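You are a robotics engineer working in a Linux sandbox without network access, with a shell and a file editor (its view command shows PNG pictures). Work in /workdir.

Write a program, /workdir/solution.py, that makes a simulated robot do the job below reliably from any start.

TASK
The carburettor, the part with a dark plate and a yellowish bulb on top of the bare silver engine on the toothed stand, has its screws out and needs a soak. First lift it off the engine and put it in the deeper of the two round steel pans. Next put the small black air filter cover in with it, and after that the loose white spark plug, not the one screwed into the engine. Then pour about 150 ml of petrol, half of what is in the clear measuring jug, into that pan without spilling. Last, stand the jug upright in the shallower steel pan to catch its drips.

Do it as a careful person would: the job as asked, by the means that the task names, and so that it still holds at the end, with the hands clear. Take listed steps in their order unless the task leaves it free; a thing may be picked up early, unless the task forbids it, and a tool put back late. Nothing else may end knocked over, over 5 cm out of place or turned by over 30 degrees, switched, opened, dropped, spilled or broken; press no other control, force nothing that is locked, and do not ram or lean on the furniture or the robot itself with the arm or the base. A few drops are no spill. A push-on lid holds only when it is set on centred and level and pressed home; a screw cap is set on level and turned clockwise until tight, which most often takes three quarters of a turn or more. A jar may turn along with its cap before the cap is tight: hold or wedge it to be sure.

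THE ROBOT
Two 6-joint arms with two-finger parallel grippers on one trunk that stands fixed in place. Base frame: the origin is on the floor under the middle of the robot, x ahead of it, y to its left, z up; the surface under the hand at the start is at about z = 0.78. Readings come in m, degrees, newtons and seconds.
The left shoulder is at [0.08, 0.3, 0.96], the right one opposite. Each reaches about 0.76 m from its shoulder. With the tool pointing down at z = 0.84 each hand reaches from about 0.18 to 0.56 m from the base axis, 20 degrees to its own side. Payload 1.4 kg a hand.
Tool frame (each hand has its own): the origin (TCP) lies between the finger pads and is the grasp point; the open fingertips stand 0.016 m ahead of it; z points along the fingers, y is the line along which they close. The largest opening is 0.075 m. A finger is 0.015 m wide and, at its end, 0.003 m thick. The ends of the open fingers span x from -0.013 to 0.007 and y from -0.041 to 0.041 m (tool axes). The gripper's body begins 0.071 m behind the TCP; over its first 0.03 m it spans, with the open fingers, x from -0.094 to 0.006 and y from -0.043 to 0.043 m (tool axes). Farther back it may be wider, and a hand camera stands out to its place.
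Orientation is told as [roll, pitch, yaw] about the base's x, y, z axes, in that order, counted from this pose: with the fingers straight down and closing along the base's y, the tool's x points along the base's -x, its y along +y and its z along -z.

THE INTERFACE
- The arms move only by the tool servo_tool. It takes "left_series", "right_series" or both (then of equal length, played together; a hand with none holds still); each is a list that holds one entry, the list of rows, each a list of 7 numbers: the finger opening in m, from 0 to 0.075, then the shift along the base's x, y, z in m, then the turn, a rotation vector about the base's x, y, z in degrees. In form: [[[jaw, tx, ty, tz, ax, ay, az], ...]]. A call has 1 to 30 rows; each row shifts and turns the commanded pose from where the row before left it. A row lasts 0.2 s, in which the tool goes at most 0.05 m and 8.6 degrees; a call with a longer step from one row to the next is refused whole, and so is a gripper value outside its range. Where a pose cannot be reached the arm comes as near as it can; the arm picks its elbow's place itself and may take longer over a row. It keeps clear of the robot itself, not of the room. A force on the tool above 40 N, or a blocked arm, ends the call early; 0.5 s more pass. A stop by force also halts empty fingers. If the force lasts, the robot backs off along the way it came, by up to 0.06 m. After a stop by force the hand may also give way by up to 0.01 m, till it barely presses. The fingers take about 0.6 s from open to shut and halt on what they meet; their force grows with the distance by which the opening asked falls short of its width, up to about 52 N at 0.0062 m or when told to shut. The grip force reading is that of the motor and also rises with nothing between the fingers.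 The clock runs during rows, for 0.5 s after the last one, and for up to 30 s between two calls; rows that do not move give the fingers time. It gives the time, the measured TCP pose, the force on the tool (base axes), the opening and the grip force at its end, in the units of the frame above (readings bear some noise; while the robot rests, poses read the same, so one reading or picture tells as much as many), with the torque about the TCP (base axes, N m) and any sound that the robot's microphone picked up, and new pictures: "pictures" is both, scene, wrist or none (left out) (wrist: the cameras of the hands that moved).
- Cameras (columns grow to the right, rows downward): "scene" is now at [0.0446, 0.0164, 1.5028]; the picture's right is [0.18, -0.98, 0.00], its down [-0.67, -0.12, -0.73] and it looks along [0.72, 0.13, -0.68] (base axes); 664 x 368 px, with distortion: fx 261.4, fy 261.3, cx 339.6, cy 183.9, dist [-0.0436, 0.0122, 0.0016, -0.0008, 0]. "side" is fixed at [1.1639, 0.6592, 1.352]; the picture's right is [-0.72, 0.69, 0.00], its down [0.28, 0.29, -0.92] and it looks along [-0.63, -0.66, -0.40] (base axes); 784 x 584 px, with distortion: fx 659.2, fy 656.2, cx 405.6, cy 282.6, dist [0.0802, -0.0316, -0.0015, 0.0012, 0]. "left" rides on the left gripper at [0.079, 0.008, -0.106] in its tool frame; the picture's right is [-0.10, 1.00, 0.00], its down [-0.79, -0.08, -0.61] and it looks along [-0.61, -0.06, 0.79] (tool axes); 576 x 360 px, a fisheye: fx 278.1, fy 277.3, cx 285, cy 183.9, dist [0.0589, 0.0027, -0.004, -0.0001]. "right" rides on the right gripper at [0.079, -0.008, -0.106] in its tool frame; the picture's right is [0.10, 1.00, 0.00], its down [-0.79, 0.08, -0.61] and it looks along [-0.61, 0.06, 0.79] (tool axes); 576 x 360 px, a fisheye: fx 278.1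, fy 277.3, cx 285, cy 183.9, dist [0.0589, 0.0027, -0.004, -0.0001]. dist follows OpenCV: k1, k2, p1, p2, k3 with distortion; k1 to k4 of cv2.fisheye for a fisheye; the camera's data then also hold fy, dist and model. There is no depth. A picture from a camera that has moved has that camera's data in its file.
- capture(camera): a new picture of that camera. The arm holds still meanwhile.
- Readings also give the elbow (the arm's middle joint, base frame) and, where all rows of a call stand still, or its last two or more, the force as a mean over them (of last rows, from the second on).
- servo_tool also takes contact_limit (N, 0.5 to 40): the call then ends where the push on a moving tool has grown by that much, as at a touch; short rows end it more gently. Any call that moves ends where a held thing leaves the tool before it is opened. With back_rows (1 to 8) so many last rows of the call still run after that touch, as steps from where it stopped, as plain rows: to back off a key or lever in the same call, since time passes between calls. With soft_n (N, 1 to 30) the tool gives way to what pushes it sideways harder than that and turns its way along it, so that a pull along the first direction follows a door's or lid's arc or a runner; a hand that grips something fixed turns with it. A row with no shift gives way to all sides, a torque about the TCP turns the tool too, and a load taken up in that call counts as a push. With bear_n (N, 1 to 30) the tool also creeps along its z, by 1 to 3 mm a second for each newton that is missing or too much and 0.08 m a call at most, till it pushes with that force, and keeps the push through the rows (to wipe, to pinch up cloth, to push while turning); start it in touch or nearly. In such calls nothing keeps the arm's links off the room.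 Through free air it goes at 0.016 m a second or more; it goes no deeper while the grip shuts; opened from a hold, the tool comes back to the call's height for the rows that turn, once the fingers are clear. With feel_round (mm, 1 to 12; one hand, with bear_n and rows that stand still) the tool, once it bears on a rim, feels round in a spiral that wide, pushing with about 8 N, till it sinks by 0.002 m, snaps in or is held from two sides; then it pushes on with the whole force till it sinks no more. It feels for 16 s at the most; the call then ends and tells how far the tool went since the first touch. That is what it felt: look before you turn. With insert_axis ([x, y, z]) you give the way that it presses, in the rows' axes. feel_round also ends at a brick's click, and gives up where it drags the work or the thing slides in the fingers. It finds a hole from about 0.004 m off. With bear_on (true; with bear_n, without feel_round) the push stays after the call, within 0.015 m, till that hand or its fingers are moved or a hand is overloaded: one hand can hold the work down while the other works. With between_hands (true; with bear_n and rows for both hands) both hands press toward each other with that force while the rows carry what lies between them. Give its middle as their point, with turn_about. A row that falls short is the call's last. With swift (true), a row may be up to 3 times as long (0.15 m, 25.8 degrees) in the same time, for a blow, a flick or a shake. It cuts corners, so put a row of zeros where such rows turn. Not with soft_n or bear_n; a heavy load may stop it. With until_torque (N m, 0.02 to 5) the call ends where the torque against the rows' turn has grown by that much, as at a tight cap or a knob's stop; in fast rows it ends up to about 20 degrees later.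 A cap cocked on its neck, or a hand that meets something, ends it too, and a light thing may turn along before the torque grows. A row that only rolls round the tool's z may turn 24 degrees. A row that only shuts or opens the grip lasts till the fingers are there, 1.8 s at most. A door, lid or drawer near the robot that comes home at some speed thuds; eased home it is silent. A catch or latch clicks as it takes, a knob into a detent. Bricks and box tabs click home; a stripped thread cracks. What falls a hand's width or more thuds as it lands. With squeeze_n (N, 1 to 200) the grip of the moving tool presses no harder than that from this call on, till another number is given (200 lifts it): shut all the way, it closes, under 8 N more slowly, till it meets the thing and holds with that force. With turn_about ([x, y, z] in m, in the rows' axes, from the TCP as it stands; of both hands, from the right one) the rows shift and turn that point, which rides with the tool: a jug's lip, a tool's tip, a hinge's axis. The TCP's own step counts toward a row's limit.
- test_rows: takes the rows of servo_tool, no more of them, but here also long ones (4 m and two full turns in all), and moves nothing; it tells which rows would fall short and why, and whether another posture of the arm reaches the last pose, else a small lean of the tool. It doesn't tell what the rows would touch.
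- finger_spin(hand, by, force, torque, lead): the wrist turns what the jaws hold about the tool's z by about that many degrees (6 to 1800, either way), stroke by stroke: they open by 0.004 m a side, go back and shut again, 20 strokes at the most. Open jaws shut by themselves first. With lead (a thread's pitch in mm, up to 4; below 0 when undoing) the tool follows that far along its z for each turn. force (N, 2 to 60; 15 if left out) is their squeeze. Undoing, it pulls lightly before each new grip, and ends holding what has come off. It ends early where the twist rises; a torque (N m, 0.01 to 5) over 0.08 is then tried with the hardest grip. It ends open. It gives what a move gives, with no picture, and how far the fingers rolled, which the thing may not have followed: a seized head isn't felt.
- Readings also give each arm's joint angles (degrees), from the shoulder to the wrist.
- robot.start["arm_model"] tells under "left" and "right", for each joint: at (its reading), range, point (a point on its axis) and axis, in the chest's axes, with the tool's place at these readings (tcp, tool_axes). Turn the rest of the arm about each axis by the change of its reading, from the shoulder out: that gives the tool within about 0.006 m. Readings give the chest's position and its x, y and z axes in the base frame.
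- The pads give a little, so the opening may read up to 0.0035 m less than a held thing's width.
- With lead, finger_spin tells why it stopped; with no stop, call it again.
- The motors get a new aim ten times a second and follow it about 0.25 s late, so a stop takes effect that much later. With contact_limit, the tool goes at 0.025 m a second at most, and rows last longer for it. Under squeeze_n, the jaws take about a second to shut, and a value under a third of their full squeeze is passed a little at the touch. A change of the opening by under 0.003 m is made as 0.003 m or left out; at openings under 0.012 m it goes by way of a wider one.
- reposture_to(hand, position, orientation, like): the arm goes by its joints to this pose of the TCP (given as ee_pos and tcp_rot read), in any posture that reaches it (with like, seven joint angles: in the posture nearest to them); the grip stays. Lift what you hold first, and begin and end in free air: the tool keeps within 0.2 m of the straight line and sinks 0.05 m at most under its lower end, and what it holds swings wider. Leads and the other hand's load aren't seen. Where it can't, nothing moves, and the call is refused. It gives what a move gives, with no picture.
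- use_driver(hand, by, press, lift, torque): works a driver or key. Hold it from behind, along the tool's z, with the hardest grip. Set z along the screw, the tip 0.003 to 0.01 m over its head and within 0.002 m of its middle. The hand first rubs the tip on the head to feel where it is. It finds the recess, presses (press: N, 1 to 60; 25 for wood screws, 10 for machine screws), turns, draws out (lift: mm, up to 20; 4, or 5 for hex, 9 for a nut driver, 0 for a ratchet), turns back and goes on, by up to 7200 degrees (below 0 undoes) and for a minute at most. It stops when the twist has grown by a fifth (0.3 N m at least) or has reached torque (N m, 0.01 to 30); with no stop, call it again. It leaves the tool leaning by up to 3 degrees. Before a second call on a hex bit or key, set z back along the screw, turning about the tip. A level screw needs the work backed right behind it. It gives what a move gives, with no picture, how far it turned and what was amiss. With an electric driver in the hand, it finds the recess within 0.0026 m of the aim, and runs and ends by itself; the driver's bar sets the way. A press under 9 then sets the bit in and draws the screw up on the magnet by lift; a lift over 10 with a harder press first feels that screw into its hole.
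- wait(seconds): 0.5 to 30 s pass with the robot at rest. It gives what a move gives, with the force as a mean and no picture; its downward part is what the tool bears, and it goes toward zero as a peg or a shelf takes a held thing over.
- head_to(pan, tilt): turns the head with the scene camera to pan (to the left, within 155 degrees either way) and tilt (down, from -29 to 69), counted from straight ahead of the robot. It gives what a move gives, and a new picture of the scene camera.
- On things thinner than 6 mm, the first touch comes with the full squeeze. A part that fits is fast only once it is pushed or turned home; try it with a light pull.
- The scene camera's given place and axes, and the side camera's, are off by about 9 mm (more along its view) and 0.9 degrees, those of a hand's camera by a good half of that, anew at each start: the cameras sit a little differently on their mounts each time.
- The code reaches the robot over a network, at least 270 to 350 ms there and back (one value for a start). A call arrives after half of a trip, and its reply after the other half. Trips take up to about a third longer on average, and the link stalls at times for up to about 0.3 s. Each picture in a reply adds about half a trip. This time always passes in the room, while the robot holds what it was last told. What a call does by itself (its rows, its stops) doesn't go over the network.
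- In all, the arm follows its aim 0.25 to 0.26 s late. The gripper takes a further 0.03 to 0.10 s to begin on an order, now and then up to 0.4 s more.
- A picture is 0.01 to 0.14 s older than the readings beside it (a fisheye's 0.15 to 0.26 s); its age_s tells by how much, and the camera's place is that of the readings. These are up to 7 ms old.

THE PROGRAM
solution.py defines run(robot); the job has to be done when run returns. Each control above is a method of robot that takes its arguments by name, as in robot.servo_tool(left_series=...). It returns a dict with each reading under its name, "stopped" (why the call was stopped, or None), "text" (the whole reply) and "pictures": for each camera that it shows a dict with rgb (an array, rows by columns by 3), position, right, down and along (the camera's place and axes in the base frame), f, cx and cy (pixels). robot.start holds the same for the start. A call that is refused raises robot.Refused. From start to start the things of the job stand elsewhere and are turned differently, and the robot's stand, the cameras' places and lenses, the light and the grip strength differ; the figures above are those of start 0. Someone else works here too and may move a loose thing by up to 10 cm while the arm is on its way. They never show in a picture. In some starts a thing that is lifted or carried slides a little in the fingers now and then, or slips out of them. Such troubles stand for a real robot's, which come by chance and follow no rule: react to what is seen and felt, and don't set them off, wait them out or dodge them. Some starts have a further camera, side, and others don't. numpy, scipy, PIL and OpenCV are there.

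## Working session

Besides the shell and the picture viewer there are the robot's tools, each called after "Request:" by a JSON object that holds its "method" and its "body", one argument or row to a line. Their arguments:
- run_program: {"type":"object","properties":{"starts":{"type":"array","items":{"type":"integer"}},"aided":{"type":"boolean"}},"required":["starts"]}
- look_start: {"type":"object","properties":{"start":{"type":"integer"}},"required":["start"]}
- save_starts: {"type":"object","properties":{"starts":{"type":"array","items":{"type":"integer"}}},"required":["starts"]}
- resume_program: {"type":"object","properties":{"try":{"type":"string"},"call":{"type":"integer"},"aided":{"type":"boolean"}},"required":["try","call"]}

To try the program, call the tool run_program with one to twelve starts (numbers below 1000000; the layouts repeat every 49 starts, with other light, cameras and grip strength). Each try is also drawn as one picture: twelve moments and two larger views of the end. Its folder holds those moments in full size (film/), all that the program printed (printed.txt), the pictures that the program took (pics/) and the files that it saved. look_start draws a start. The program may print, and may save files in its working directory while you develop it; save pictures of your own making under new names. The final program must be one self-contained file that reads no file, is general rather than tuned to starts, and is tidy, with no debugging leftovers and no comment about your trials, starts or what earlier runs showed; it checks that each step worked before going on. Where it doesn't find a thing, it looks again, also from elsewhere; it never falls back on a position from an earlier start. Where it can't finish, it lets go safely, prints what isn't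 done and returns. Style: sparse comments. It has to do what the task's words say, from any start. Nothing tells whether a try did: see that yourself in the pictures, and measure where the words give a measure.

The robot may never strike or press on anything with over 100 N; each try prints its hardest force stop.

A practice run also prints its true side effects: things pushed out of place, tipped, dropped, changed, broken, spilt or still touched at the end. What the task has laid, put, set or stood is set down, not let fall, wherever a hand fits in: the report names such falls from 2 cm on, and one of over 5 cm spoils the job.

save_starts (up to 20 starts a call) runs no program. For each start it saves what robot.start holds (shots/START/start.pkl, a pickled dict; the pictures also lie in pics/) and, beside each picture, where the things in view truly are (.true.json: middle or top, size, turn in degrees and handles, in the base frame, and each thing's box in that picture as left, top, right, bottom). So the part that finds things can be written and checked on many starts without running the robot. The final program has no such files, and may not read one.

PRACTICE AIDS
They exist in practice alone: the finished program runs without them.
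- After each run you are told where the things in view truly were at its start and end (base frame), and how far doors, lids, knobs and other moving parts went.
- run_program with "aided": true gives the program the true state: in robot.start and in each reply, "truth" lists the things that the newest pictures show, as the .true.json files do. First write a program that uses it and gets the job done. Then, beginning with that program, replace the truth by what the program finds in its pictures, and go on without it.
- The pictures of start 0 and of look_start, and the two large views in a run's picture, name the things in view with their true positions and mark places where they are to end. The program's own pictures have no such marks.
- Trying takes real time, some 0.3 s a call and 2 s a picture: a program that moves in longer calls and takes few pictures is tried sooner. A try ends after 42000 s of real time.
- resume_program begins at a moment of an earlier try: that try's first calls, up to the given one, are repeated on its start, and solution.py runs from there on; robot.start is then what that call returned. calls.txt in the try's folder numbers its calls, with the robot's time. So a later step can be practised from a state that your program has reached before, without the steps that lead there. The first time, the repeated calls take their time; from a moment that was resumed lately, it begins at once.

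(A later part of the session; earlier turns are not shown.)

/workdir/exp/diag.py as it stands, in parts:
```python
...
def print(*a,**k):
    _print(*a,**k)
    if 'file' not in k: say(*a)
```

Request:
{"method": "run_program", "body": {
  "starts": [100,103,104,107,108,110,111,112,113,114]
}}

```text
start 100: the program ran to its end; ended at 824 s after 297 calls; force stops 0; side effects: none; picture: runs/021_start100/film.png
truly, at the start (base frame, m): carburettor middle [0.512, 0.174, 1.049], turned -125.0 degrees; steel wash tin middle [0.382, -0.09, 0.809], turned -92.0 degrees; air filter cover middle [0.499, 0.374, 0.793], turned -127.0 degrees; new spark plug middle [0.35, 0.284, 0.789], turned -90.0 degrees; measuring jug middle [0.404, -0.453, 0.852], turned -67.0 degrees; screw dish middle [0.73, -0.204, 0.801], turned 52.0 degrees; starter cup middle [0.491, 0.187, 0.982], turned to 0.0 degrees (shut 0.0, open 360.0); sprocket engine stand middle [0.507, 0.165, 0.85], turned -90.0 degrees; bare engine middle [0.506, 0.18, 0.985], turned -125.0 degrees; choke lever middle [0.483, 0.198, 1.059], turned to 0.0 degrees (shut 0.0, open 40.0); intake block middle [0.517, 0.159, 1.021], turned -125.0 degrees; primer bulb middle [0.499, 0.133, 1.046], slid to -0.0 (shut 0.0, open 0.006); stop switch wire middle [0.589, 0.237, 0.992]; throttle lever middle [0.531, 0.138, 1.046], turned to -0.0 degrees (shut 0.0, open 60.0); spark plug middle [0.571, 0.113, 0.97], turned -125.0 degrees; oily cotton rag middle [0.612, -0.638, 0.794]
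truly, at the end (base frame, m): carburettor middle [0.382, -0.088, 0.802], turned -166.0 degrees; steel wash tin middle [0.385, -0.092, 0.809], turned -94.0 degrees; air filter cover middle [0.371, -0.085, 0.834], turned -161.0 degrees; new spark plug middle [0.428, -0.123, 0.792], turned 115.0 degrees; measuring jug middle [0.733, -0.22, 0.866], turned -70.0 degrees; screw dish middle [0.73, -0.204, 0.801], turned 52.0 degrees
truly, parts that move: starter cup turns from 0 (shut) to 360 (open) degrees: 0 at the start, 0 to 0 on the way, 0 at the end; choke lever turns from 0 (shut) to 40 (open) degrees: 0 at the start, 0 to 0 on the way, 0 at the end; primer bulb slides from 0 (shut) to 6 (open) mm: -0 at the start, -0 to -0 on the way, -0 at the end; throttle lever turns from 0 (shut) to 60 (open) degrees: -0 at the start, -0 to -0 on the way, -0 at the end; toolbox hasp turns from 186 (shut) to 0 (open) degrees: -0 at the start, -0 to -0 on the way, -0 at the end
Done; poured about 156 of 307 ml.

start 103: the program ran to its end; ended at 890 s after 334 calls; force stops 0; side effects: none; picture: runs/021_start103/film.png
truly, at the start (base frame, m): carburettor middle [0.462, 0.174, 1.049], turned -125.0 degrees; steel wash tin middle [0.471, -0.16, 0.809], turned 21.0 degrees; air filter cover middle [0.405, 0.387, 0.793], turned 32.0 degrees; new spark plug middle [0.3, 0.284, 0.789], turned -90.0 degrees; measuring jug middle [0.394, -0.436, 0.852], turned -19.0 degrees; screw dish middle [0.665, -0.251, 0.801], turned 0.0 degrees; sprocket engine stand middle [0.457, 0.165, 0.85], turned -90.0 degrees; starter cup middle [0.441, 0.187, 0.982], turned to 0.0 degrees (shut 0.0, open 360.0); bare engine middle [0.456, 0.18, 0.985], turned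 -125.0 degrees; choke lever middle [0.433, 0.198, 1.059], turned to 0.0 degrees (shut 0.0, open 40.0); intake block middle [0.467, 0.159, 1.021], turned -125.0 degrees; stop switch wire middle [0.539, 0.237, 0.992]; primer bulb middle [0.449, 0.133, 1.046], slid to -0.0 (shut 0.0, open 0.006); throttle lever middle [0.481, 0.138, 1.046], turned to -0.0 degrees (shut 0.0, open 60.0); spark plug middle [0.521, 0.113, 0.97], turned -125.0 degrees; oily cotton rag middle [0.562, -0.638, 0.794]
truly, at the end (base frame, m): carburettor middle [0.466, -0.155, 0.802], turned -158.0 degrees; steel wash tin middle [0.471, -0.16, 0.809], turned 21.0 degrees; air filter cover middle [0.454, -0.15, 0.834], turned 42.0 degrees; new spark plug middle [0.521, -0.153, 0.793], turned -9.0 degrees; measuring jug middle [0.666, -0.26, 0.866], turned -68.0 degrees; screw dish middle [0.665, -0.251, 0.801], turned 0.0 degrees; starter cup middle [0.441, 0.187, 0.982], turned to 0.0 degrees (shut 0.0, open 360.0)
truly, parts that move: starter cup turns from 0 (shut) to 360 (open) degrees: 0 at the start, 0 to 0 on the way, 0 at the end; choke lever turns from 0 (shut) to 40 (open) degrees: 0 at the start, 0 to 0 on the way, 0 at the end; primer bulb slides from 0 (shut) to 6 (open) mm: -0 at the start, -0 to -0 on the way, -0 at the end; throttle lever turns from 0 (shut) to 60 (open) degrees: -0 at the start, -0 to -0 on the way, -0 at the end; toolbox hasp turns from 186 (shut) to 0 (open) degrees: -0 at the start, -0 to -0 on the way, -0 at the end
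Done; poured about 149 of 305 ml.

start 104: the program ran to its end; ended at 1058 s after 396 calls; force stops 0; side effects: none; picture: runs/021_start104/film.png
truly, at the start (base frame, m): carburettor middle [0.562, 0.174, 1.049], turned -125.0 degrees; steel wash tin middle [0.424, -0.1, 0.809], turned -70.0 degrees; air filter cover middle [0.471, 0.44, 0.793], turned 92.0 degrees; new spark plug middle [0.4, 0.284, 0.789], turned -90.0 degrees; measuring jug middle [0.422, -0.382, 0.852], turned 6.0 degrees; screw dish middle [0.784, -0.186, 0.801], turned 39.0 degrees; sprocket engine stand middle [0.557, 0.165, 0.85], turned -90.0 degrees; starter cup middle [0.541, 0.187, 0.982], turned to 0.0 degrees (shut 0.0, open 360.0); bare engine middle [0.556, 0.18, 0.985], turned -125.0 degrees; choke lever middle [0.533, 0.198, 1.059], turned to 0.0 degrees (shut 0.0, open 40.0); intake block middle [0.567, 0.159, 1.021], turned -125.0 degrees; primer bulb middle [0.549, 0.133, 1.046], slid to -0.0 (shut 0.0, open 0.006); throttle lever middle [0.581, 0.138, 1.046], turned to -0.0 degrees (shut 0.0, open 60.0); oily cotton rag middle [0.662, -0.638, 0.794]
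truly, at the end (base frame, m): carburettor middle [0.421, -0.09, 0.802], turned -166.0 degrees; steel wash tin middle [0.428, -0.103, 0.809], turned -70.0 degrees; air filter cover middle [0.413, -0.087, 0.834], turned 23.0 degrees; new spark plug middle [0.449, -0.144, 0.792], turned -18.0 degrees; measuring jug middle [0.425, -0.403, 0.852], turned -76.0 degrees; screw dish middle [0.784, -0.186, 0.801], turned 39.0 degrees
truly, parts that move: starter cup turns from 0 (shut) to 360 (open) degrees: 0 at the start, 0 to 0 on the way, 0 at the end; choke lever turns from 0 (shut) to 40 (open) degrees: 0 at the start, 0 to 0 on the way, 0 at the end; primer bulb slides from 0 (shut) to 6 (open) mm: -0 at the start, -0 to -0 on the way, -0 at the end; throttle lever turns from 0 (shut) to 60 (open) degrees: -0 at the start, -0 to -0 on the way, -0 at the end
Trouble: things keep shifting
Trouble: things keep shifting
Trouble: things keep shifting
Trouble: the petrol's level does not show
Trouble: out of reach
Trouble: out of reach
Trouble: out of reach
Trouble: out of reach
Not done (out of reach): pour the petrol; stand the jug in the shallow pan
Trouble: out of reach

start 107: the program ran to its end; ended at 933 s after 340 calls; force stops 0; side effects: none; picture: runs/021_start107/film.png
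truly, at the start (base frame, m): carburettor middle [0.512, 0.174, 1.049], turned -125.0 degrees; steel wash tin middle [0.416, -0.138, 0.809], turned 0.0 degrees; air filter cover middle [0.393, 0.407, 0.793], turned 39.0 degrees; new spark plug middle [0.35, 0.284, 0.789], turned -90.0 degrees; measuring jug middle [0.516, -0.391, 0.852], turned 116.0 degrees; screw dish middle [0.714, -0.262, 0.801], turned 73.0 degrees; starter cup middle [0.491, 0.187, 0.982], turned to 0.0 degrees (shut 0.0, open 360.0); sprocket engine stand middle [0.507, 0.165, 0.85], turned -90.0 degrees; bare engine middle [0.506, 0.18, 0.985], turned -125.0 degrees; choke lever middle [0.483, 0.198, 1.059], turned to 0.0 degrees (shut 0.0, open 40.0); intake block middle [0.517, 0.159, 1.021], turned -125.0 degrees; primer bulb middle [0.499, 0.133, 1.046], slid to -0.0 (shut 0.0, open 0.006); stop switch wire middle [0.589, 0.237, 0.992]; throttle lever middle [0.531, 0.138, 1.046], turned to -0.0 degrees (shut 0.0, open 60.0); spark plug middle [0.571, 0.113, 0.97], turned -125.0 degrees; oily cotton rag middle [0.612, -0.638, 0.794]
truly, at the end (base frame, m): carburettor middle [0.41, -0.127, 0.802], turned -169.0 degrees; steel wash tin middle [0.417, -0.138, 0.809], turned 0.0 degrees; air filter cover middle [0.404, -0.124, 0.834], turned 19.0 degrees; new spark plug middle [0.44, -0.181, 0.792], turned -19.0 degrees; measuring jug middle [0.721, -0.278, 0.866], turned -69.0 degrees; screw dish middle [0.714, -0.262, 0.801], turned 73.0 degrees
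truly, parts that move: starter cup turns from 0 (shut) to 360 (open) degrees: 0 at the start, 0 to 0 on the way, 0 at the end; choke lever turns from 0 (shut) to 40 (open) degrees: 0 at the start, 0 to 0.8 on the way, 0.8 at the end; primer bulb slides from 0 (shut) to 6 (open) mm: -0 at the start, -0 to -0 on the way, -0 at the end; throttle lever turns from 0 (shut) to 60 (open) degrees: -0 at the start, -0 to -0 on the way, -0 at the end; toolbox hasp turns from 186 (shut) to 0 (open) degrees: -0 at the start, -0 to -0 on the way, -0 at the end
Done; poured about 161 of 303 ml.

start 108: the program ran to its end; ended at 941 s after 354 calls; force stops 0; side effects: none; picture: runs/021_start108/film.png
truly, at the start (base frame, m): carburettor middle [0.462, 0.124, 1.049], turned -125.0 degrees; steel wash tin middle [0.336, -0.153, 0.809], turned -114.0 degrees; air filter cover middle [0.432, 0.303, 0.793], turned 68.0 degrees; new spark plug middle [0.3, 0.234, 0.789], turned -90.0 degrees; measuring jug middle [0.394, -0.455, 0.852], turned 36.0 degrees; screw dish middle [0.654, -0.308, 0.801], turned -152.0 degrees; sprocket engine stand middle [0.457, 0.115, 0.85], turned -90.0 degrees; starter cup middle [0.441, 0.137, 0.982], turned to 0.0 degrees (shut 0.0, open 360.0); bare engine middle [0.456, 0.13, 0.985], turned -125.0 degrees; stop switch wire middle [0.539, 0.187, 0.992]; choke lever middle [0.433, 0.148, 1.059], turned to 0.0 degrees (shut 0.0, open 40.0); intake block middle [0.467, 0.109, 1.021], turned -125.0 degrees; primer bulb middle [0.449, 0.083, 1.046], slid to -0.0 (shut 0.0, open 0.006); spark plug middle [0.521, 0.063, 0.97], turned -125.0 degrees; throttle lever middle [0.481, 0.088, 1.046], turned to -0.0 degrees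 (shut 0.0, open 60.0); oily cotton rag middle [0.562, -0.688, 0.794]
truly, at the end (base frame, m): carburettor middle [0.332, -0.139, 0.802], turned -166.0 degrees; steel wash tin middle [0.337, -0.153, 0.809], turned -113.0 degrees; air filter cover middle [0.322, -0.142, 0.834], turned 20.0 degrees; new spark plug middle [0.382, -0.16, 0.793], turned 46.0 degrees; measuring jug middle [0.397, -0.484, 0.852], turned -72.0 degrees; screw dish middle [0.654, -0.308, 0.801], turned -152.0 degrees; throttle lever middle [0.323, -0.179, 0.799], turned to -0.0 degrees (shut 0.0, open 60.0); primer bulb middle [0.296, -0.161, 0.799], slid to -0.0 (shut 0.0, open 0.006)
truly, parts that move: starter cup turns from 0 (shut) to 360 (open) degrees: 0 at the start, 0 to 0 on the way, 0 at the end; choke lever turns from 0 (shut) to 40 (open) degrees: 0 at the start, 0 to 0 on the way, 0 at the end; primer bulb slides from 0 (shut) to 6 (open) mm: -0 at the start, -0 to -0 on the way, -0 at the end; throttle lever turns from 0 (shut) to 60 (open) degrees: -0 at the start, -0 to -0 on the way, -0 at the end; toolbox hasp turns from 186 (shut) to 0 (open) degrees: -0 at the start, -0 to -0 on the way, -0 at the end
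Trouble: the petrol's level does not show
Trouble: the petrol's level does not show
Trouble: the petrol's level does not show
Trouble: the petrol's level does not show
Trouble: the petrol's level does not show
Not done (the petrol's level does not show): pour the petrol; stand the jug in the shallow pan

start 110: the program ran to its end; ended at 934 s after 339 calls; force stops 0; side effects: none; picture: runs/021_start110/film.png
truly, at the start (base frame, m): carburettor middle [0.512, 0.174, 1.049], turned -125.0 degrees; steel wash tin middle [0.434, -0.079, 0.809], turned 11.0 degrees; air filter cover middle [0.45, 0.338, 0.793], turned -102.0 degrees; new spark plug middle [0.35, 0.284, 0.789], turned -90.0 degrees; measuring jug middle [0.444, -0.265, 0.852], turned 173.0 degrees; screw dish middle [0.648, -0.107, 0.801], turned -76.0 degrees; starter cup middle [0.491, 0.187, 0.982], turned to 0.0 degrees (shut 0.0, open 360.0); sprocket engine stand middle [0.507, 0.165, 0.85], turned -90.0 degrees; bare engine middle [0.506, 0.18, 0.985], turned -125.0 degrees; choke lever middle [0.483, 0.198, 1.059], turned to 0.0 degrees (shut 0.0, open 40.0); intake block middle [0.517, 0.159, 1.021], turned -125.0 degrees; primer bulb middle [0.499, 0.133, 1.046], slid to -0.0 (shut 0.0, open 0.006); stop switch wire middle [0.589, 0.237, 0.992]; throttle lever middle [0.531, 0.138, 1.046], turned to -0.0 degrees (shut 0.0, open 60.0); spark plug middle [0.571, 0.113, 0.97], turned -125.0 degrees
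truly, at the end (base frame, m): carburettor middle [0.426, -0.075, 0.802], turned -145.0 degrees; steel wash tin middle [0.435, -0.078, 0.809], turned 12.0 degrees; air filter cover middle [0.419, -0.08, 0.834], turned -140.0 degrees; new spark plug middle [0.475, -0.065, 0.792], turned 41.0 degrees; measuring jug middle [0.658, -0.12, 0.866], turned -58.0 degrees; screw dish middle [0.648, -0.107, 0.801], turned -76.0 degrees
truly, parts that move: starter cup turns from 0 (shut) to 360 (open) degrees: 0 at the start, 0 to 0 on the way, 0 at the end; choke lever turns from 0 (shut) to 40 (open) degrees: 0 at the start, 0 to 0 on the way, 0 at the end; primer bulb slides from 0 (shut) to 6 (open) mm: -0 at the start, -0 to -0 on the way, -0 at the end; throttle lever turns from 0 (shut) to 60 (open) degrees: -0 at the start, -0 to -0 on the way, -0 at the end; toolbox hasp turns from 186 (shut) to 0 (open) degrees: -0 at the start, -0 to -0 on the way, -0 at the end
Done; poured about 163 of 299 ml.

start 111: the program ran to its end; ended at 1387 s after 469 calls; force stops 0; side effects: none; picture: runs/021_start111/film.png
truly, at the start (base frame, m): carburettor middle [0.512, 0.224, 1.049], turned -125.0 degrees; steel wash tin middle [0.427, -0.019, 0.809], turned 86.0 degrees; air filter cover middle [0.398, 0.463, 0.793], turned 87.0 degrees; new spark plug middle [0.35, 0.334, 0.789], turned -90.0 degrees; measuring jug middle [0.414, -0.228, 0.852], turned 12.0 degrees; screw dish middle [0.627, -0.223, 0.801], turned -93.0 degrees; sprocket engine stand middle [0.507, 0.215, 0.85], turned -90.0 degrees; starter cup middle [0.491, 0.237, 0.982], turned to 0.0 degrees (shut 0.0, open 360.0); bare engine middle [0.506, 0.23, 0.985], turned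 -125.0 degrees; choke lever middle [0.483, 0.248, 1.059], turned to 0.0 degrees (shut 0.0, open 40.0); intake block middle [0.517, 0.209, 1.021], turned -125.0 degrees; primer bulb middle [0.499, 0.183, 1.046], slid to -0.0 (shut 0.0, open 0.006); throttle lever middle [0.531, 0.188, 1.046], turned to -0.0 degrees (shut 0.0, open 60.0); stop switch wire middle [0.589, 0.287, 0.992]; spark plug middle [0.571, 0.163, 0.97], turned -125.0 degrees; oily cotton rag middle [0.612, -0.588, 0.794]
truly, at the end (base frame, m): carburettor middle [0.42, -0.016, 0.802], turned -151.0 degrees; steel wash tin middle [0.429, -0.02, 0.809], turned 85.0 degrees; air filter cover middle [0.407, -0.013, 0.833], turned 26.0 degrees; new spark plug middle [0.475, -0.03, 0.793], turned 19.0 degrees; measuring jug middle [0.626, -0.235, 0.866], turned -58.0 degrees; screw dish middle [0.627, -0.223, 0.801], turned -93.0 degrees; starter cup middle [0.491, 0.237, 0.982], turned to 0.0 degrees (shut 0.0, open 360.0); bare engine middle [0.506, 0.23, 0.985], turned -125.0 degrees
truly, parts that move: starter cup turns from 0 (shut) to 360 (open) degrees: 0 at the start, 0 to 0 on the way, 0 at the end; choke lever turns from 0 (shut) to 40 (open) degrees: 0 at the start, 0 to 0 on the way, 0 at the end; primer bulb slides from 0 (shut) to 6 (open) mm: -0 at the start, -0 to -0 on the way, -0 at the end; throttle lever turns from 0 (shut) to 60 (open) degrees: -0 at the start, -0 to -0 on the way, -0 at the end; toolbox hasp turns from 186 (shut) to 0 (open) degrees: -0 at the start, -0 to -0 on the way, -0 at the end
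Trouble: the measuring jug is nowhere to be seen
Done; poured about 162 of 305 ml.

start 112: the program ran to its end; ended at 1164 s after 410 calls; force stops 0; side effects: none; picture: runs/021_start112/film.png
truly, at the start (base frame, m): carburettor middle [0.562, 0.174, 1.049], turned -125.0 degrees; steel wash tin middle [0.431, -0.062, 0.809], turned -94.0 degrees; air filter cover middle [0.388, 0.415, 0.793], turned 30.0 degrees; new spark plug middle [0.4, 0.284, 0.789], turned -90.0 degrees; measuring jug middle [0.421, -0.33, 0.852], turned 115.0 degrees; screw dish middle [0.65, -0.048, 0.801], turned -90.0 degrees; sprocket engine stand middle [0.557, 0.165, 0.85], turned -90.0 degrees; starter cup middle [0.541, 0.187, 0.982], turned to 0.0 degrees (shut 0.0, open 360.0); bare engine middle [0.556, 0.18, 0.985], turned -125.0 degrees; choke lever middle [0.533, 0.198, 1.059], turned to 0.0 degrees (shut 0.0, open 40.0); intake block middle [0.567, 0.159, 1.021], turned -125.0 degrees; stop switch wire middle [0.639, 0.237, 0.992]; primer bulb middle [0.549, 0.133, 1.046], slid to -0.0 (shut 0.0, open 0.006); throttle lever middle [0.581, 0.138, 1.046], turned to -0.0 degrees (shut 0.0, open 60.0); spark plug middle [0.621, 0.113, 0.97], turned -125.0 degrees; oily cotton rag middle [0.662, -0.638, 0.794]
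truly, at the end (base frame, m): carburettor middle [0.43, -0.051, 0.802], turned -177.0 degrees; steel wash tin middle [0.431, -0.062, 0.809], turned -94.0 degrees; air filter cover middle [0.422, -0.053, 0.834], turned -180.0 degrees; new spark plug middle [0.487, -0.073, 0.792], turned -98.0 degrees; measuring jug middle [0.656, -0.064, 0.866], turned -59.0 degrees; screw dish middle [0.65, -0.048, 0.801], turned -90.0 degrees
truly, parts that move: starter cup turns from 0 (shut) to 360 (open) degrees: 0 at the start, 0 to 0 on the way, 0 at the end; choke lever turns from 0 (shut) to 40 (open) degrees: 0 at the start, 0 to 0 on the way, 0 at the end; primer bulb slides from 0 (shut) to 6 (open) mm: -0 at the start, -0 to -0 on the way, -0 at the end; throttle lever turns from 0 (shut) to 60 (open) degrees: -0 at the start, -0 to -0 on the way, -0 at the end
Trouble: stopped in row 9 (left hand): the held thing left the tool; the commanded pose is now the measured one
Trouble: the air filter cover has been moved
Done; poured about 153 of 283 ml.

start 113: the program ran to its end; ended at 1098 s after 375 calls; force stops 0; side effects: air filter cover was let fall 3 cm into its place; picture: runs/021_start113/film.png
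truly, at the start (base frame, m): carburettor middle [0.462, 0.124, 1.049], turned -125.0 degrees; steel wash tin middle [0.375, -0.127, 0.809], turned -1.0 degrees; air filter cover middle [0.453, 0.349, 0.793], turned 179.0 degrees; new spark plug middle [0.3, 0.234, 0.789], turned -90.0 degrees; measuring jug middle [0.383, -0.447, 0.852], turned 32.0 degrees; screw dish middle [0.616, -0.346, 0.801], turned -142.0 degrees; starter cup middle [0.441, 0.137, 0.982], turned to 0.0 degrees (shut 0.0, open 360.0); sprocket engine stand middle [0.457, 0.115, 0.85], turned -90.0 degrees; bare engine middle [0.456, 0.13, 0.985], turned -125.0 degrees; stop switch wire middle [0.539, 0.187, 0.992]; choke lever middle [0.433, 0.148, 1.059], turned to 0.0 degrees (shut 0.0, open 40.0); intake block middle [0.467, 0.109, 1.021], turned -125.0 degrees; primer bulb middle [0.449, 0.083, 1.046], slid to -0.0 (shut 0.0, open 0.006); spark plug middle [0.521, 0.063, 0.97], turned -125.0 degrees; throttle lever middle [0.481, 0.088, 1.046], turned to -0.0 degrees (shut 0.0, open 60.0); oily cotton rag middle [0.562, -0.688, 0.794]
truly, at the end (base frame, m): carburettor middle [0.371, -0.118, 0.802], turned -165.0 degrees; steel wash tin middle [0.379, -0.129, 0.809], turned 0.0 degrees; air filter cover middle [0.33, -0.104, 0.846], turned -111.0 degrees; new spark plug middle [0.406, -0.16, 0.793], turned -77.0 degrees; measuring jug middle [0.617, -0.353, 0.866], turned -49.0 degrees; screw dish middle [0.616, -0.346, 0.801], turned -142.0 degrees
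truly, parts that move: starter cup turns from 0 (shut) to 360 (open) degrees: 0 at the start, 0 to 0 on the way, 0 at the end; choke lever turns from 0 (shut) to 40 (open) degrees: 0 at the start, 0 to 0 on the way, 0 at the end; primer bulb slides from 0 (shut) to 6 (open) mm: -0 at the start, -0 to -0 on the way, -0 at the end; throttle lever turns from 0 (shut) to 60 (open) degrees: -0 at the start, -0 to -0 on the way, -0 at the end; toolbox hasp turns from 186 (shut) to 0 (open) degrees: -0 at the start, -0 to -0 on the way, -0 at the end
Trouble: stopped in row 25 (left hand): the held thing left the tool; the commanded pose is now the measured one
Done; poured about 163 of 307 ml.

start 114: the program ran to its end; ended at 881 s after 336 calls; force stops 0; side effects: none; picture: runs/021_start114/film.png
truly, at the start (base frame, m): carburettor middle [0.462, 0.174, 1.049], turned -125.0 degrees; steel wash tin middle [0.406, -0.083, 0.809], turned -146.0 degrees; air filter cover middle [0.393, 0.416, 0.793], turned -17.0 degrees; new spark plug middle [0.3, 0.284, 0.789], turned -90.0 degrees; measuring jug middle [0.398, -0.351, 0.852], turned -6.0 degrees; screw dish middle [0.655, -0.214, 0.801], turned -142.0 degrees; sprocket engine stand middle [0.457, 0.165, 0.85], turned -90.0 degrees; starter cup middle [0.441, 0.187, 0.982], turned to 0.0 degrees (shut 0.0, open 360.0); bare engine middle [0.456, 0.18, 0.985], turned -125.0 degrees; choke lever middle [0.433, 0.198, 1.059], turned to 0.0 degrees (shut 0.0, open 40.0); intake block middle [0.467, 0.159, 1.021], turned -125.0 degrees; stop switch wire middle [0.539, 0.237, 0.992]; primer bulb middle [0.449, 0.133, 1.046], slid to -0.0 (shut 0.0, open 0.006); throttle lever middle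 [0.481, 0.138, 1.046], turned to -0.0 degrees (shut 0.0, open 60.0); spark plug middle [0.521, 0.113, 0.97], turned -125.0 degrees; oily cotton rag middle [0.562, -0.638, 0.794]
truly, at the end (base frame, m): carburettor middle [0.41, -0.069, 0.802], turned -157.0 degrees; steel wash tin middle [0.418, -0.083, 0.809], turned -146.0 degrees; air filter cover middle [0.397, -0.068, 0.834], turned -162.0 degrees; new spark plug middle [0.449, -0.121, 0.793], turned 36.0 degrees; measuring jug middle [0.655, -0.227, 0.866], turned -69.0 degrees; screw dish middle [0.655, -0.214, 0.801], turned -142.0 degrees; starter cup middle [0.441, 0.187, 0.982], turned to 0.0 degrees (shut 0.0, open 360.0); bare engine middle [0.456, 0.18, 0.985], turned -125.0 degrees
truly, parts that move: starter cup turns from 0 (shut) to 360 (open) degrees: 0 at the start, 0 to 0 on the way, 0 at the end; choke lever turns from 0 (shut) to 40 (open) degrees: 0 at the start, 0 to 1.4 on the way, 1.4 at the end; primer bulb slides from 0 (shut) to 6 (open) mm: -0 at the start, -0 to -0 on the way, -0 at the end; throttle lever turns from 0 (shut) to 60 (open) degrees: -0 at the start, -0 to -0 on the way, -0 at the end; toolbox hasp turns from 186 (shut) to 0 (open) degrees: -0 at the start, -0 to -0 on the way, -0 at the end
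Done; poured about 149 of 307 ml.
```

```bash
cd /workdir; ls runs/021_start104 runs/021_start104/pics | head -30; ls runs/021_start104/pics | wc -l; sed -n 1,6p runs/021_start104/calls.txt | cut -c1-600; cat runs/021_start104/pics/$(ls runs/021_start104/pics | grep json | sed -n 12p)
```

```text
runs/021_start104:
calls.txt
film
film.png
pics
printed.txt
solution.py

runs/021_start104/pics:
000_left.json
000_left.png
000_right.json
000_right.png
000_scene.json
000_scene.png
000_side.json
000_side.png
004_scene.json
004_scene.png
007_left.json
007_left.png
010_left.json
010_left.png
012_left.json
012_left.png
015_left.json
015_left.png
017_left.json
017_left.png
020_left.json
250
1 4.5 s servo_tool
2 9.5 s servo_tool
3 10.9 s head_to
4 19.0 s servo_tool
5 19.2 s capture
6 24.2 s servo_tool
{"position": [0.3751, 0.3455, 1.0696], "right": [-0.663, 0.721, -0.2014], "down": [0.3152, 0.513, 0.7984], "along": [0.6791, 0.4658, -0.5674], "f": 278.1, "cx": 285.0, "cy": 183.9, "fy": 277.3, "dist": [0.0589, 0.0027, -0.004, -0.0001], "model": "fisheye", "age_s": 0.227}
```

```bash
cd /workdir; cat src/e_fit.py
```

```text
from d_plan import *
# Kinds of marks: any edge, a step in brightness, a step in yellowness, red print.
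EDGE, LIGHT, WARM, RED = range(4)
BINS = 8
YELLOW = np.float32([-3.2, 7.2, -4.0])


def ring(r, z, at=(0, 0), n=32):
    a = np.linspace(0, 2 * np.pi, n + 1)
    return np.c_[at[0] + r * np.cos(a), at[1] + r * np.sin(a), np.full(n + 1, z)]


def loop(corners, z):
    return np.array([(x, y, z) for x, y in list(corners) + [corners[0]]])


def square(half, step):
    u = np.arange(-round(half / step), round(half / step) + 1) * step
    return np.stack(np.meshgrid(u, u, [0.0]), -1).reshape(-1, 3)


def corners_of(solid):
    kind, a, b = solid[:3]
    if kind == "box":
        return np.stack(np.meshgrid(*zip(a, b)), -1).reshape(-1, 3)
    if kind == "prism":
        return np.vstack([loop(a, z) for z in b])
    if kind == "drum":
        return np.vstack([ring(a, z) for z in b])
    if kind == "wall":
        return np.vstack([ring(r + solid[3], z) for r, z in (a, b)])
    ball = np.vstack([ring(math.cos(t), math.sin(t), n=12) for t in np.linspace(-1.4, 1.4, 7)]) * solid[3]
    return np.vstack([ball + a, ball + b])


def thinned(points, cell):
    return points[np.unique(np.round(points / cell).astype(int), axis=0, return_index=True)[1]]


def facing(direction):
    z = unit(direction)
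    x = unit(np.cross(z, UP if abs(z[2]) < 0.999 else (1, 0, 0)))
    return np.array([x, np.cross(z, x), z]).T


def in_sight(distance, points, eye, depth):
    rays = eye - points
    rays /= np.linalg.norm(rays, axis=1)[:, None]
    steps = np.arange(0.0, min(depth, np.linalg.norm(eye - points.mean(0)) - 0.03), 0.0035)
    return distance(points[:, None] + rays[:, None] * steps[:, None]).min(1, initial=1) > -0.001


class Shape:
    """A thing's solids, and the marks that their outlines and its painted or creased lines leave in a picture."""

    def __init__(self, parts, lines=(), clear=False):
        self.solids = [solid for solid, _ in parts]
        self.parts = [(corners_of(solid), marks) for solid, marks in parts]
        self.lines = [(np.array(points, float), marks) for points, marks in lines]
        self.clear = clear
        points = np.vstack([p for p, _ in self.parts])
        self.hull = points[ConvexHull(points).vertices]
        self.middle = (points.min(0) + points.max(0)) / 2
        self.radius = np.linalg.norm(points - self.middle, axis=1).max()

    def distance(self, points):
        return np.min([solid_distance(solid, points) for solid in self.solids], 0)

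    @functools.cache
    def skin(self, cell):
        """Points all over the surface."""
        spans = [np.arange(a, b + 0.001, 0.002) for a, b in zip(self.hull.min(0), self.hull.max(0))]
        points = np.stack(np.meshgrid(*spans), -1).reshape(-1, 3)
        return thinned(np.vstack([self.hull, points[np.abs(self.distance(points)) < 0.001]]), cell)

    def marks(self, eye, spacing):
        """Rows of point, tangent, kind and weight, as seen from the eye; all in the thing's axes."""
        axes = facing(self.middle - eye)

        def flat(points):
            local = (points - eye) @ axes
            return local[:, :2] / local[:, 2:] * np.linalg.norm(self.middle - eye)

        curves = list(self.lines)
        for points, marks in self.parts:
            order = cv2.convexHull(flat(points).astype(np.float32) * 1000, clockwise=True, returnPoints=False)[:, 0]
            curves.append((points[np.r_[order, order[0]]], marks))
        rows = []
        for points, marks in curves:
            run = np.r_[0, np.cumsum(np.linalg.norm(np.diff(flat(points), axis=0), axis=1) + 1e-9)]
            n = max(min(len(points), 10), round(run[-1] / spacing))
            at = np.interp((np.arange(n) + 0.5) / n * run[-1], run, np.arange(len(run)))
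            along = np.diff(points, axis=0)[at.astype(int)]
            spots = points[at.astype(int)] + along * (at % 1)[:, None]
            rows += [np.c_[spots, along, np.full(n, kind), np.full(n, weight * run[-1] / n)]
                     for kind, weight in marks.items()]
        rows = np.vstack(rows)
        return rows[in_sight(self.distance, rows[:, :3], eye, 0.001 if self.clear else 1.6 * self.radius)]


def edge_filters():
    y, x = np.mgrid[-6:7, -6:7].astype(np.float32)
    for a in np.arange(BINS) * np.pi / BINS:
        along, across = x * math.cos(a) + y * math.sin(a), x * math.sin(a) - y * math.cos(a)
        kernel = across * np.exp(-along ** 2 / 12.5 - across ** 2 / 2)
        yield 2 * kernel / np.abs(kernel).sum()


def blurred(image, sigma):
    if sigma > 3:
        size = (2 * round(sigma * 1.2) + 1,) * 2
        return cv2.blur(cv2.blur(image, size), size)
    return cv2.GaussianBlur(image, (0, 0), sigma)


class Patch:
    """The part of a picture that shows a ball of space, as maps of the marks found there."""

    def __init__(self, view, centre, radius, cell=0.0007):
        self.view = view
        self.far = np.linalg.norm(centre - view.eye)
        self.axes = facing(centre - view.eye)
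        wide = math.tan(math.asin(min(radius / self.far, 0.8)))
        self.f = min(1.2 * view.f[0], self.far / cell, 170 / wide)
        self.half = int(wide * self.f) + 6
        u = np.arange(-self.half, self.half + 1) / self.f
        px = view.project(np.dstack(np.meshgrid(u, u) + (np.ones((len(u),) * 2),)) @ self.axes.T + view.eye)
        self.valid = view.inside(px) * sample(view.clear(), px, cv2.INTER_NEAREST).astype(np.float32)
        rgb = blurred(view.rgb, 0.5 * view.f[0] / self.f) if self.f < 0.8 * view.f[0] else view.rgb
        self.rgb = sample(rgb, px, cv2.INTER_CUBIC)
        self.log = np.log(self.rgb + np.float32(14))
        self.grey = self.log.mean(2)
        edges = np.abs([cv2.filter2D(self.grey, -1, kernel) for kernel in edge_filters()]) * self.valid
        strongest = edges.max(0)
        edges *= (edges / (strongest + 1e-6)) ** 2
        self.edges = np.tanh(edges / (0.02 + 1.5 * blurred(strongest, 3)))
        self.cache = {}

    def maps(self, kind, slack):
        if (kind, slack) in self.cache:
            return self.cache[kind, slack]
        r = slack * self.f / self.far
        if kind in (LIGHT, WARM):
            sigma = max(0.8 * r, 1.0)
            level = blurred(self.grey / 0.4 if kind == LIGHT else self.log @ YELLOW, sigma)
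            gy, gx = np.float32(2.5 * sigma) * np.array(np.gradient(level))
            maps = [np.tanh(gx * math.sin(a) - gy * math.cos(a)) for a in np.arange(BINS) * np.pi / BINS]
        else:
            maps = self.edges
            if kind == RED:
                size = 2 * round(0.003 * self.f / self.far) + 3
                red = cv2.morphologyEx(blurred(self.log[..., 0] - self.log[..., 1], 1.0), cv2.MORPH_TOPHAT,
                                       np.ones((size, size)))
                maps = [np.tanh((red / 0.08) ** 2) * self.valid]
            disc = cv2.getStructuringElement(cv2.MORPH_ELLIPSE, (2 * round(0.5 * r) + 1,) * 2)
            maps = [blurred(cv2.dilate(m, disc), max(0.45 * r, 0.6)) for m in maps]
            maps = [1.6 * (m - blurred(m, 2 * r + 4)) for m in maps]
        self.cache[kind, slack] = np.vstack([m * self.valid for m in maps])
        return self.cache[kind, slack]

    def scorer(self, shape, T, slack, blocked=None):
        """A function that rates poses near T by the marks found, and the share of the marks in view."""
        rows = shape.marks(apply(inv(T), self.view.eye), max(shape.radius / 20, slack * shape.radius / 0.05))
        if not len(rows):
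            return lambda poses: np.zeros(len(poses)), 0.0
        rows[:, 7] /= np.abs(rows[:, 7]).sum()
        if blocked is not None:
            rows[:, 7] *= in_sight(blocked, apply(T, rows[:, :3]), self.view.eye, 0.3)
        local = (apply(T, rows[:, :3]) - self.view.eye) @ self.axes
        along = rows[:, 3:6] @ T[:3, :3].T @ self.axes
        along = along[:, :2] * local[:, 2:] - local[:, :2] * along[:, 2:]
        way = np.round(np.arctan2(along[:, 1], along[:, 0]) / np.pi * BINS).astype(int) % (2 * BINS)
        kinds, size = rows[:, 6].astype(int), 2 * self.half + 1
        weights = np.float32(rows[:, 7] * np.where((way >= BINS) & np.isin(kinds, (LIGHT, WARM)), -1, 1))
        offsets = np.float32((way % BINS) * size * (kinds != RED))
        points = np.float32(np.c_[rows[:, :3], np.ones(len(rows))].T)
        camera = np.array([[self.f, 0, self.half], [0, self.f, self.half], [0, 0, 1]]) @ inv(
            pose(self.axes, self.view.eye))[:3]

        def rate(poses):
            cameras = np.float32(camera @ poses).reshape(-1, 4)
            total = 0
            for kind in set(kinds):
                some = kinds == kind
                x, y, z = (cameras @ points[:, some]).reshape(len(poses), 3, -1).transpose(1, 0, 2)
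                z = np.maximum(z, 0.01)
                total += cv2.remap(self.maps(kind, slack), x / z, np.clip(y / z, 0, size - 1) + offsets[some],
                                   cv2.INTER_LINEAR) @ weights[some]
            return total

        seen = sample(self.valid, local[:, :2] / local[:, 2:] * self.f + self.half)
        return rate, float(seen @ np.abs(weights))


def patches_of(views, centre, radius, cell=0.0007):
    return [Patch(v, centre, radius, cell) for v in views
            if v.inside(v.project(centre), -20) and unit(centre - v.eye) @ v.pose[:3, 2] > 0.4]


def search(shape, views, poses, shifts, slack, keep=1):
    """Tries every pose at every shift. Gives the best few that differ, with their scores."""
    centre = apply(poses[0], shape.middle)
    patches = patches_of(views, centre, shape.radius + np.linalg.norm(shifts, axis=1).max() + 0.01, slack / 3)
    found = []
    for T in poses if patches else ():
        tries = np.tile(T, (len(shifts), 1, 1))
        tries[:, :3, 3] += shifts
        scores = np.mean([p.scorer(shape, T, slack)[0](tries) for p in patches], 0)
        found.append((scores.max(), tries[scores.argmax()]))
    return distinct(found, keep)


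def distinct(found, keep, far=0.015, angle=35):
    best = []
    for score, T in sorted(found, key=lambda f: -f[0]):
        if len(best) < keep and all(np.greater(gap(T, other), (far, angle)).any() for _, other in best):
            best.append((score, T))
    return best


def moved(T, pivot, x):
    """The pose after each row's turn (a rotation vector about the pivot) and shift."""
    R = Rotation.from_rotvec(x[:, :3]).as_matrix()
    out = np.tile(T, (len(x), 1, 1))
    out[:, :3, :3], out[:, :3, 3] = R @ T[:3, :3], R @ (T[:3, 3] - pivot) + pivot + x[:, 3:6]
    return out


def climb(rater, spread, rounds=3):
    """The best score and parameters, from coarse to fine. rater(x, slack) gives a score for rows near x."""
    rng, n = np.random.default_rng(0), len(spread)
    mean, cov = np.zeros(n), np.eye(n) / 3
    for slack in (0.005, 0.0025, 0.001):
        rate = rater(mean * spread, slack)
        cov = 3 * cov + 0.003 * np.eye(n)
        for count in [500] + [200] * rounds:
            z = mean + rng.normal(size=(count, n)) @ np.linalg.cholesky(cov).T
            scores = rate(z * spread)
            elite = z[np.argsort(0.003 * (z ** 2).sum(1) - scores)[:20]]
            mean, cov = elite.mean(0), 0.8 * np.cov(elite.T) + 0.2 * cov
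    return float(scores.max()), mean * spread


def fit(shape, views, T, shift, turn, pivot=None, blocked=None, floor=None):
    """Moves a pose by about the given shifts (m) and turns (degrees) to where the marks agree best."""
    spread = np.r_[np.radians(np.ones(3) * turn), np.ones(3) * shift]
    centre = apply(T, shape.middle)
    patches = patches_of(views, centre, shape.radius + 2.5 * spread[3:].max() + 0.012)
    if not patches:
        return 0.0, T

    def poses(x):
        out = moved(T, centre if pivot is None else pivot, np.atleast_2d(x))
        if floor is not None:
            out[:, 2, 3] = np.maximum(out[:, 2, 3], floor - (out[:, 2, :3] @ shape.hull.T).min(1))
        return out

    def rater(near, slack):
        rates, seen = zip(*[p.scorer(shape, poses(near)[0], slack, blocked) for p in patches])
        return lambda x: sum(rate(poses(x)) for rate in rates) / max(sum(seen), 0.4 * len(seen))

    score, best = climb(rater, spread)
    return score, poses(best)[0]


class Tint:
    """Where pictures show small round spots of one hue (logarithms of red over green and of green over blue)."""

    SIZES = 2.0 ** np.arange(0.5, 4)

    def __init__(self, views, radius, hue):
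        self.views, self.radius, self.maps = views, radius, []
        for view in views:
            hues = -np.diff(np.log(blurred(view.rgb + np.float32(14), 0.8)), axis=2)
            alike = np.exp(-(((hues - np.median(hues, (0, 1)) - hue) / (0.11, 0.19)) ** 2).sum(2)) * view.clear()
            self.maps.append(np.array([blurred(alike, 0.4 * r) - blurred(alike, 1.8 * r) for r in self.SIZES]).clip(0))

    def votes(self, points):
        votes = []
        for view, maps in zip(self.views, self.maps):
            size = self.radius * view.f[0] / np.linalg.norm(points - view.eye, axis=1)
            index = [np.interp(size, self.SIZES, range(len(maps))), *view.project(points).T[::-1]]
            votes.append(ndimage.map_coordinates(maps, index, order=1))
        return np.array(votes)

    def places(self, possible):
        """The places on which two or more pictures agree, with their scores."""
        found = []
        for view, maps in zip(self.views, self.maps):
            best = maps.max(0)
            for ray in view.rays(np.argwhere((best == cv2.dilate(best, np.ones((15, 15)))) & (best > 0.25))[:, ::-1]):
                points = view.eye + np.arange(0.1, 1.0, 0.002)[:, None] * ray
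                scores = np.sort(self.votes(points), 0)[:-1].sum(0) * possible(points)
                found.append((scores.max(), pose(p=points[scores.argmax()])))
        return [(score, T[:3, 3]) for score, T in distinct(found, 4) if score > 0.1]
```

```bash
cd /workdir; cat > tools/mont.py <<'EOF'
"""mont.py RUNDIR cam from to [step] -> v/m.png"""
import sys,glob,cv2,numpy as np,os
d,cam,a,b=sys.argv[1],sys.argv[2],int(sys.argv[3]),int(sys.argv[4]); st=int(sys.argv[5]) if len(sys.argv)>5 else 1
fs=[f for f in sorted(glob.glob(f'/workdir/runs/{d}/pics/*_{cam}.png')) if a<=int(os.path.basename(f)[:3])<=b][::st][:12]
ims=[]
for f in fs:
    im=cv2.imread(f); cv2.putText(im,os.path.basename(f)[:3],(5,20),0,0.7,(0,255,255),2); ims.append(im)
while len(ims)%3: ims.append(ims[0]*0)
cv2.imwrite('/workdir/v/m.png',np.vstack([np.hstack(ims[i:i+3]) for i in range(0,len(ims),3)])); print([os.path.basename(f)[:3] for f in fs])
EOF
for s in 104 108; do ls runs/021_start$s/pics | grep png | sed 's/.png//;s/_left/L/;s/_right/R/;s/_scene/S/' | tr '\n' ' '; echo; done; python tools/mont.py 021_start108 right 275 330
```

```text
000L 000R 000S 000_side 004S 007L 010L 012L 015L 017L 020L 022L 025L 031R 033R 036R 038R 041R 043R 046R 049R 053S 059L 061L 063L 069S 071L 074L 076L 081L 082S 085L 086S 097L 105L 106S 110L 111S 113L 114S 120L 121S 125L 126S 132L 133S 139L 140S 146L 147S 151L 152S 158L 159S 168L 169S 175L 176S 180L 181S 185L 186S 190L 191S 196L 197S 209L 212L 216S 218L 220L 222L 227L 228S 233L 234S 241L 248L 249S 258L 260L 261S 265S 268L 270L 272L 277L 278S 282L 283S 292L 301L 302S 311L 313L 318S 321R 323R 325R 328S 331R 333R 335R 338S 340R 342R 344R 348R 349S 352R 353S 371S 373R 375R 377R 382R 383S 389R 390S 398R 401R 402S 405R 408R 411R 
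000L 000R 000S 000_side 004S 007L 010L 012L 015L 017L 020L 022L 025L 031R 034R 036R 039R 041R 044R 046R 049R 053S 059L 061L 063L 069S 073L 075L 077L 083L 084S 087L 088S 097L 103L 104S 114L 116L 121S 123L 125L 129L 133L 134S 139L 140S 149L 158L 159S 168L 171L 175S 178L 180L 182L 188L 189S 195L 196S 204L 210L 211S 219L 221L 226S 229R 231R 233R 237S 240R 242R 244R 247S 249R 251R 253R 258R 259S 265R 266S 284S 286R 288R 290R 294R 295S 298R 299S 310R 312R 313S 316R 319R 322R 326R 327S 330R 333R 336R 340R 341S 344R 347R 350R 354R 355S 358R 361R 364R 368R 369S 372R 375R 378R 
['286', '288', '290', '294', '298', '310', '312', '316', '319', '322', '326', '330']
```

View /workdir/v/m.png

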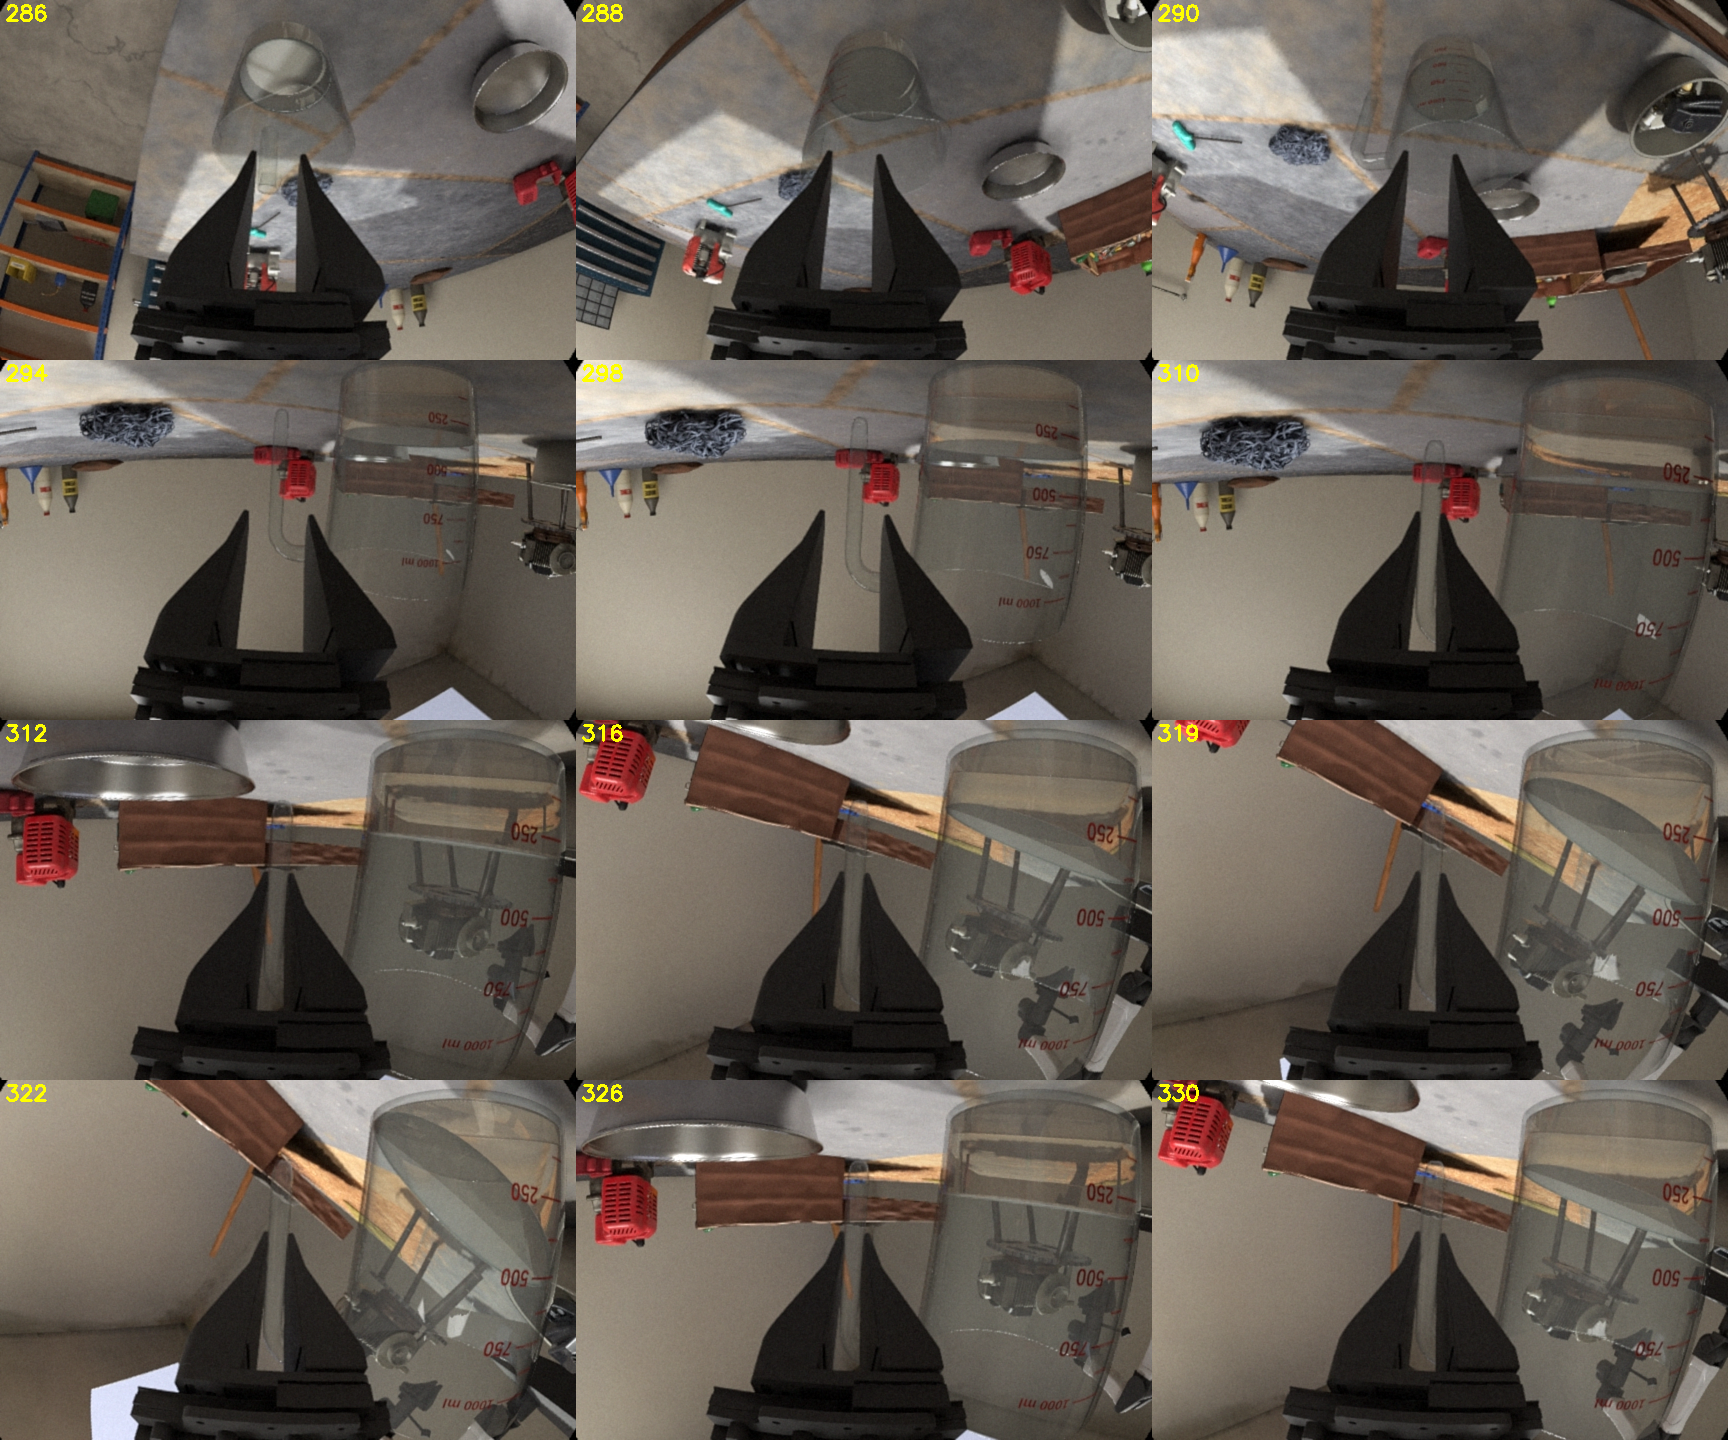

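Request:
{"method": "save_starts", "body": {
  "starts": [100,103,104,107,108,110,111,112,113,114]
}}

```text
shots/100: start.pkl, pics/000_scene.true.json, pics/000_right.true.json, pics/000_left.true.json, pics/000_side.true.json
shots/103: start.pkl, pics/000_scene.true.json, pics/000_right.true.json, pics/000_left.true.json, pics/000_side.true.json
shots/104: start.pkl, pics/000_scene.true.json, pics/000_right.true.json, pics/000_left.true.json, pics/000_side.true.json
shots/107: start.pkl, pics/000_scene.true.json, pics/000_right.true.json, pics/000_left.true.json, pics/000_side.true.json
shots/108: start.pkl, pics/000_scene.true.json, pics/000_right.true.json, pics/000_left.true.json, pics/000_side.true.json
shots/110: start.pkl, pics/000_scene.true.json, pics/000_right.true.json, pics/000_left.true.json, pics/000_side.true.json
shots/111: start.pkl, pics/000_scene.true.json, pics/000_right.true.json, pics/000_left.true.json, pics/000_side.true.json
shots/112: start.pkl, pics/000_scene.true.json, pics/000_right.true.json, pics/000_left.true.json, pics/000_side.true.json
shots/113: start.pkl, pics/000_scene.true.json, pics/000_right.true.json, pics/000_left.true.json, pics/000_side.true.json
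shots/114: start.pkl, pics/000_scene.true.json, pics/000_right.true.json, pics/000_left.true.json, pics/000_side.true.json
```

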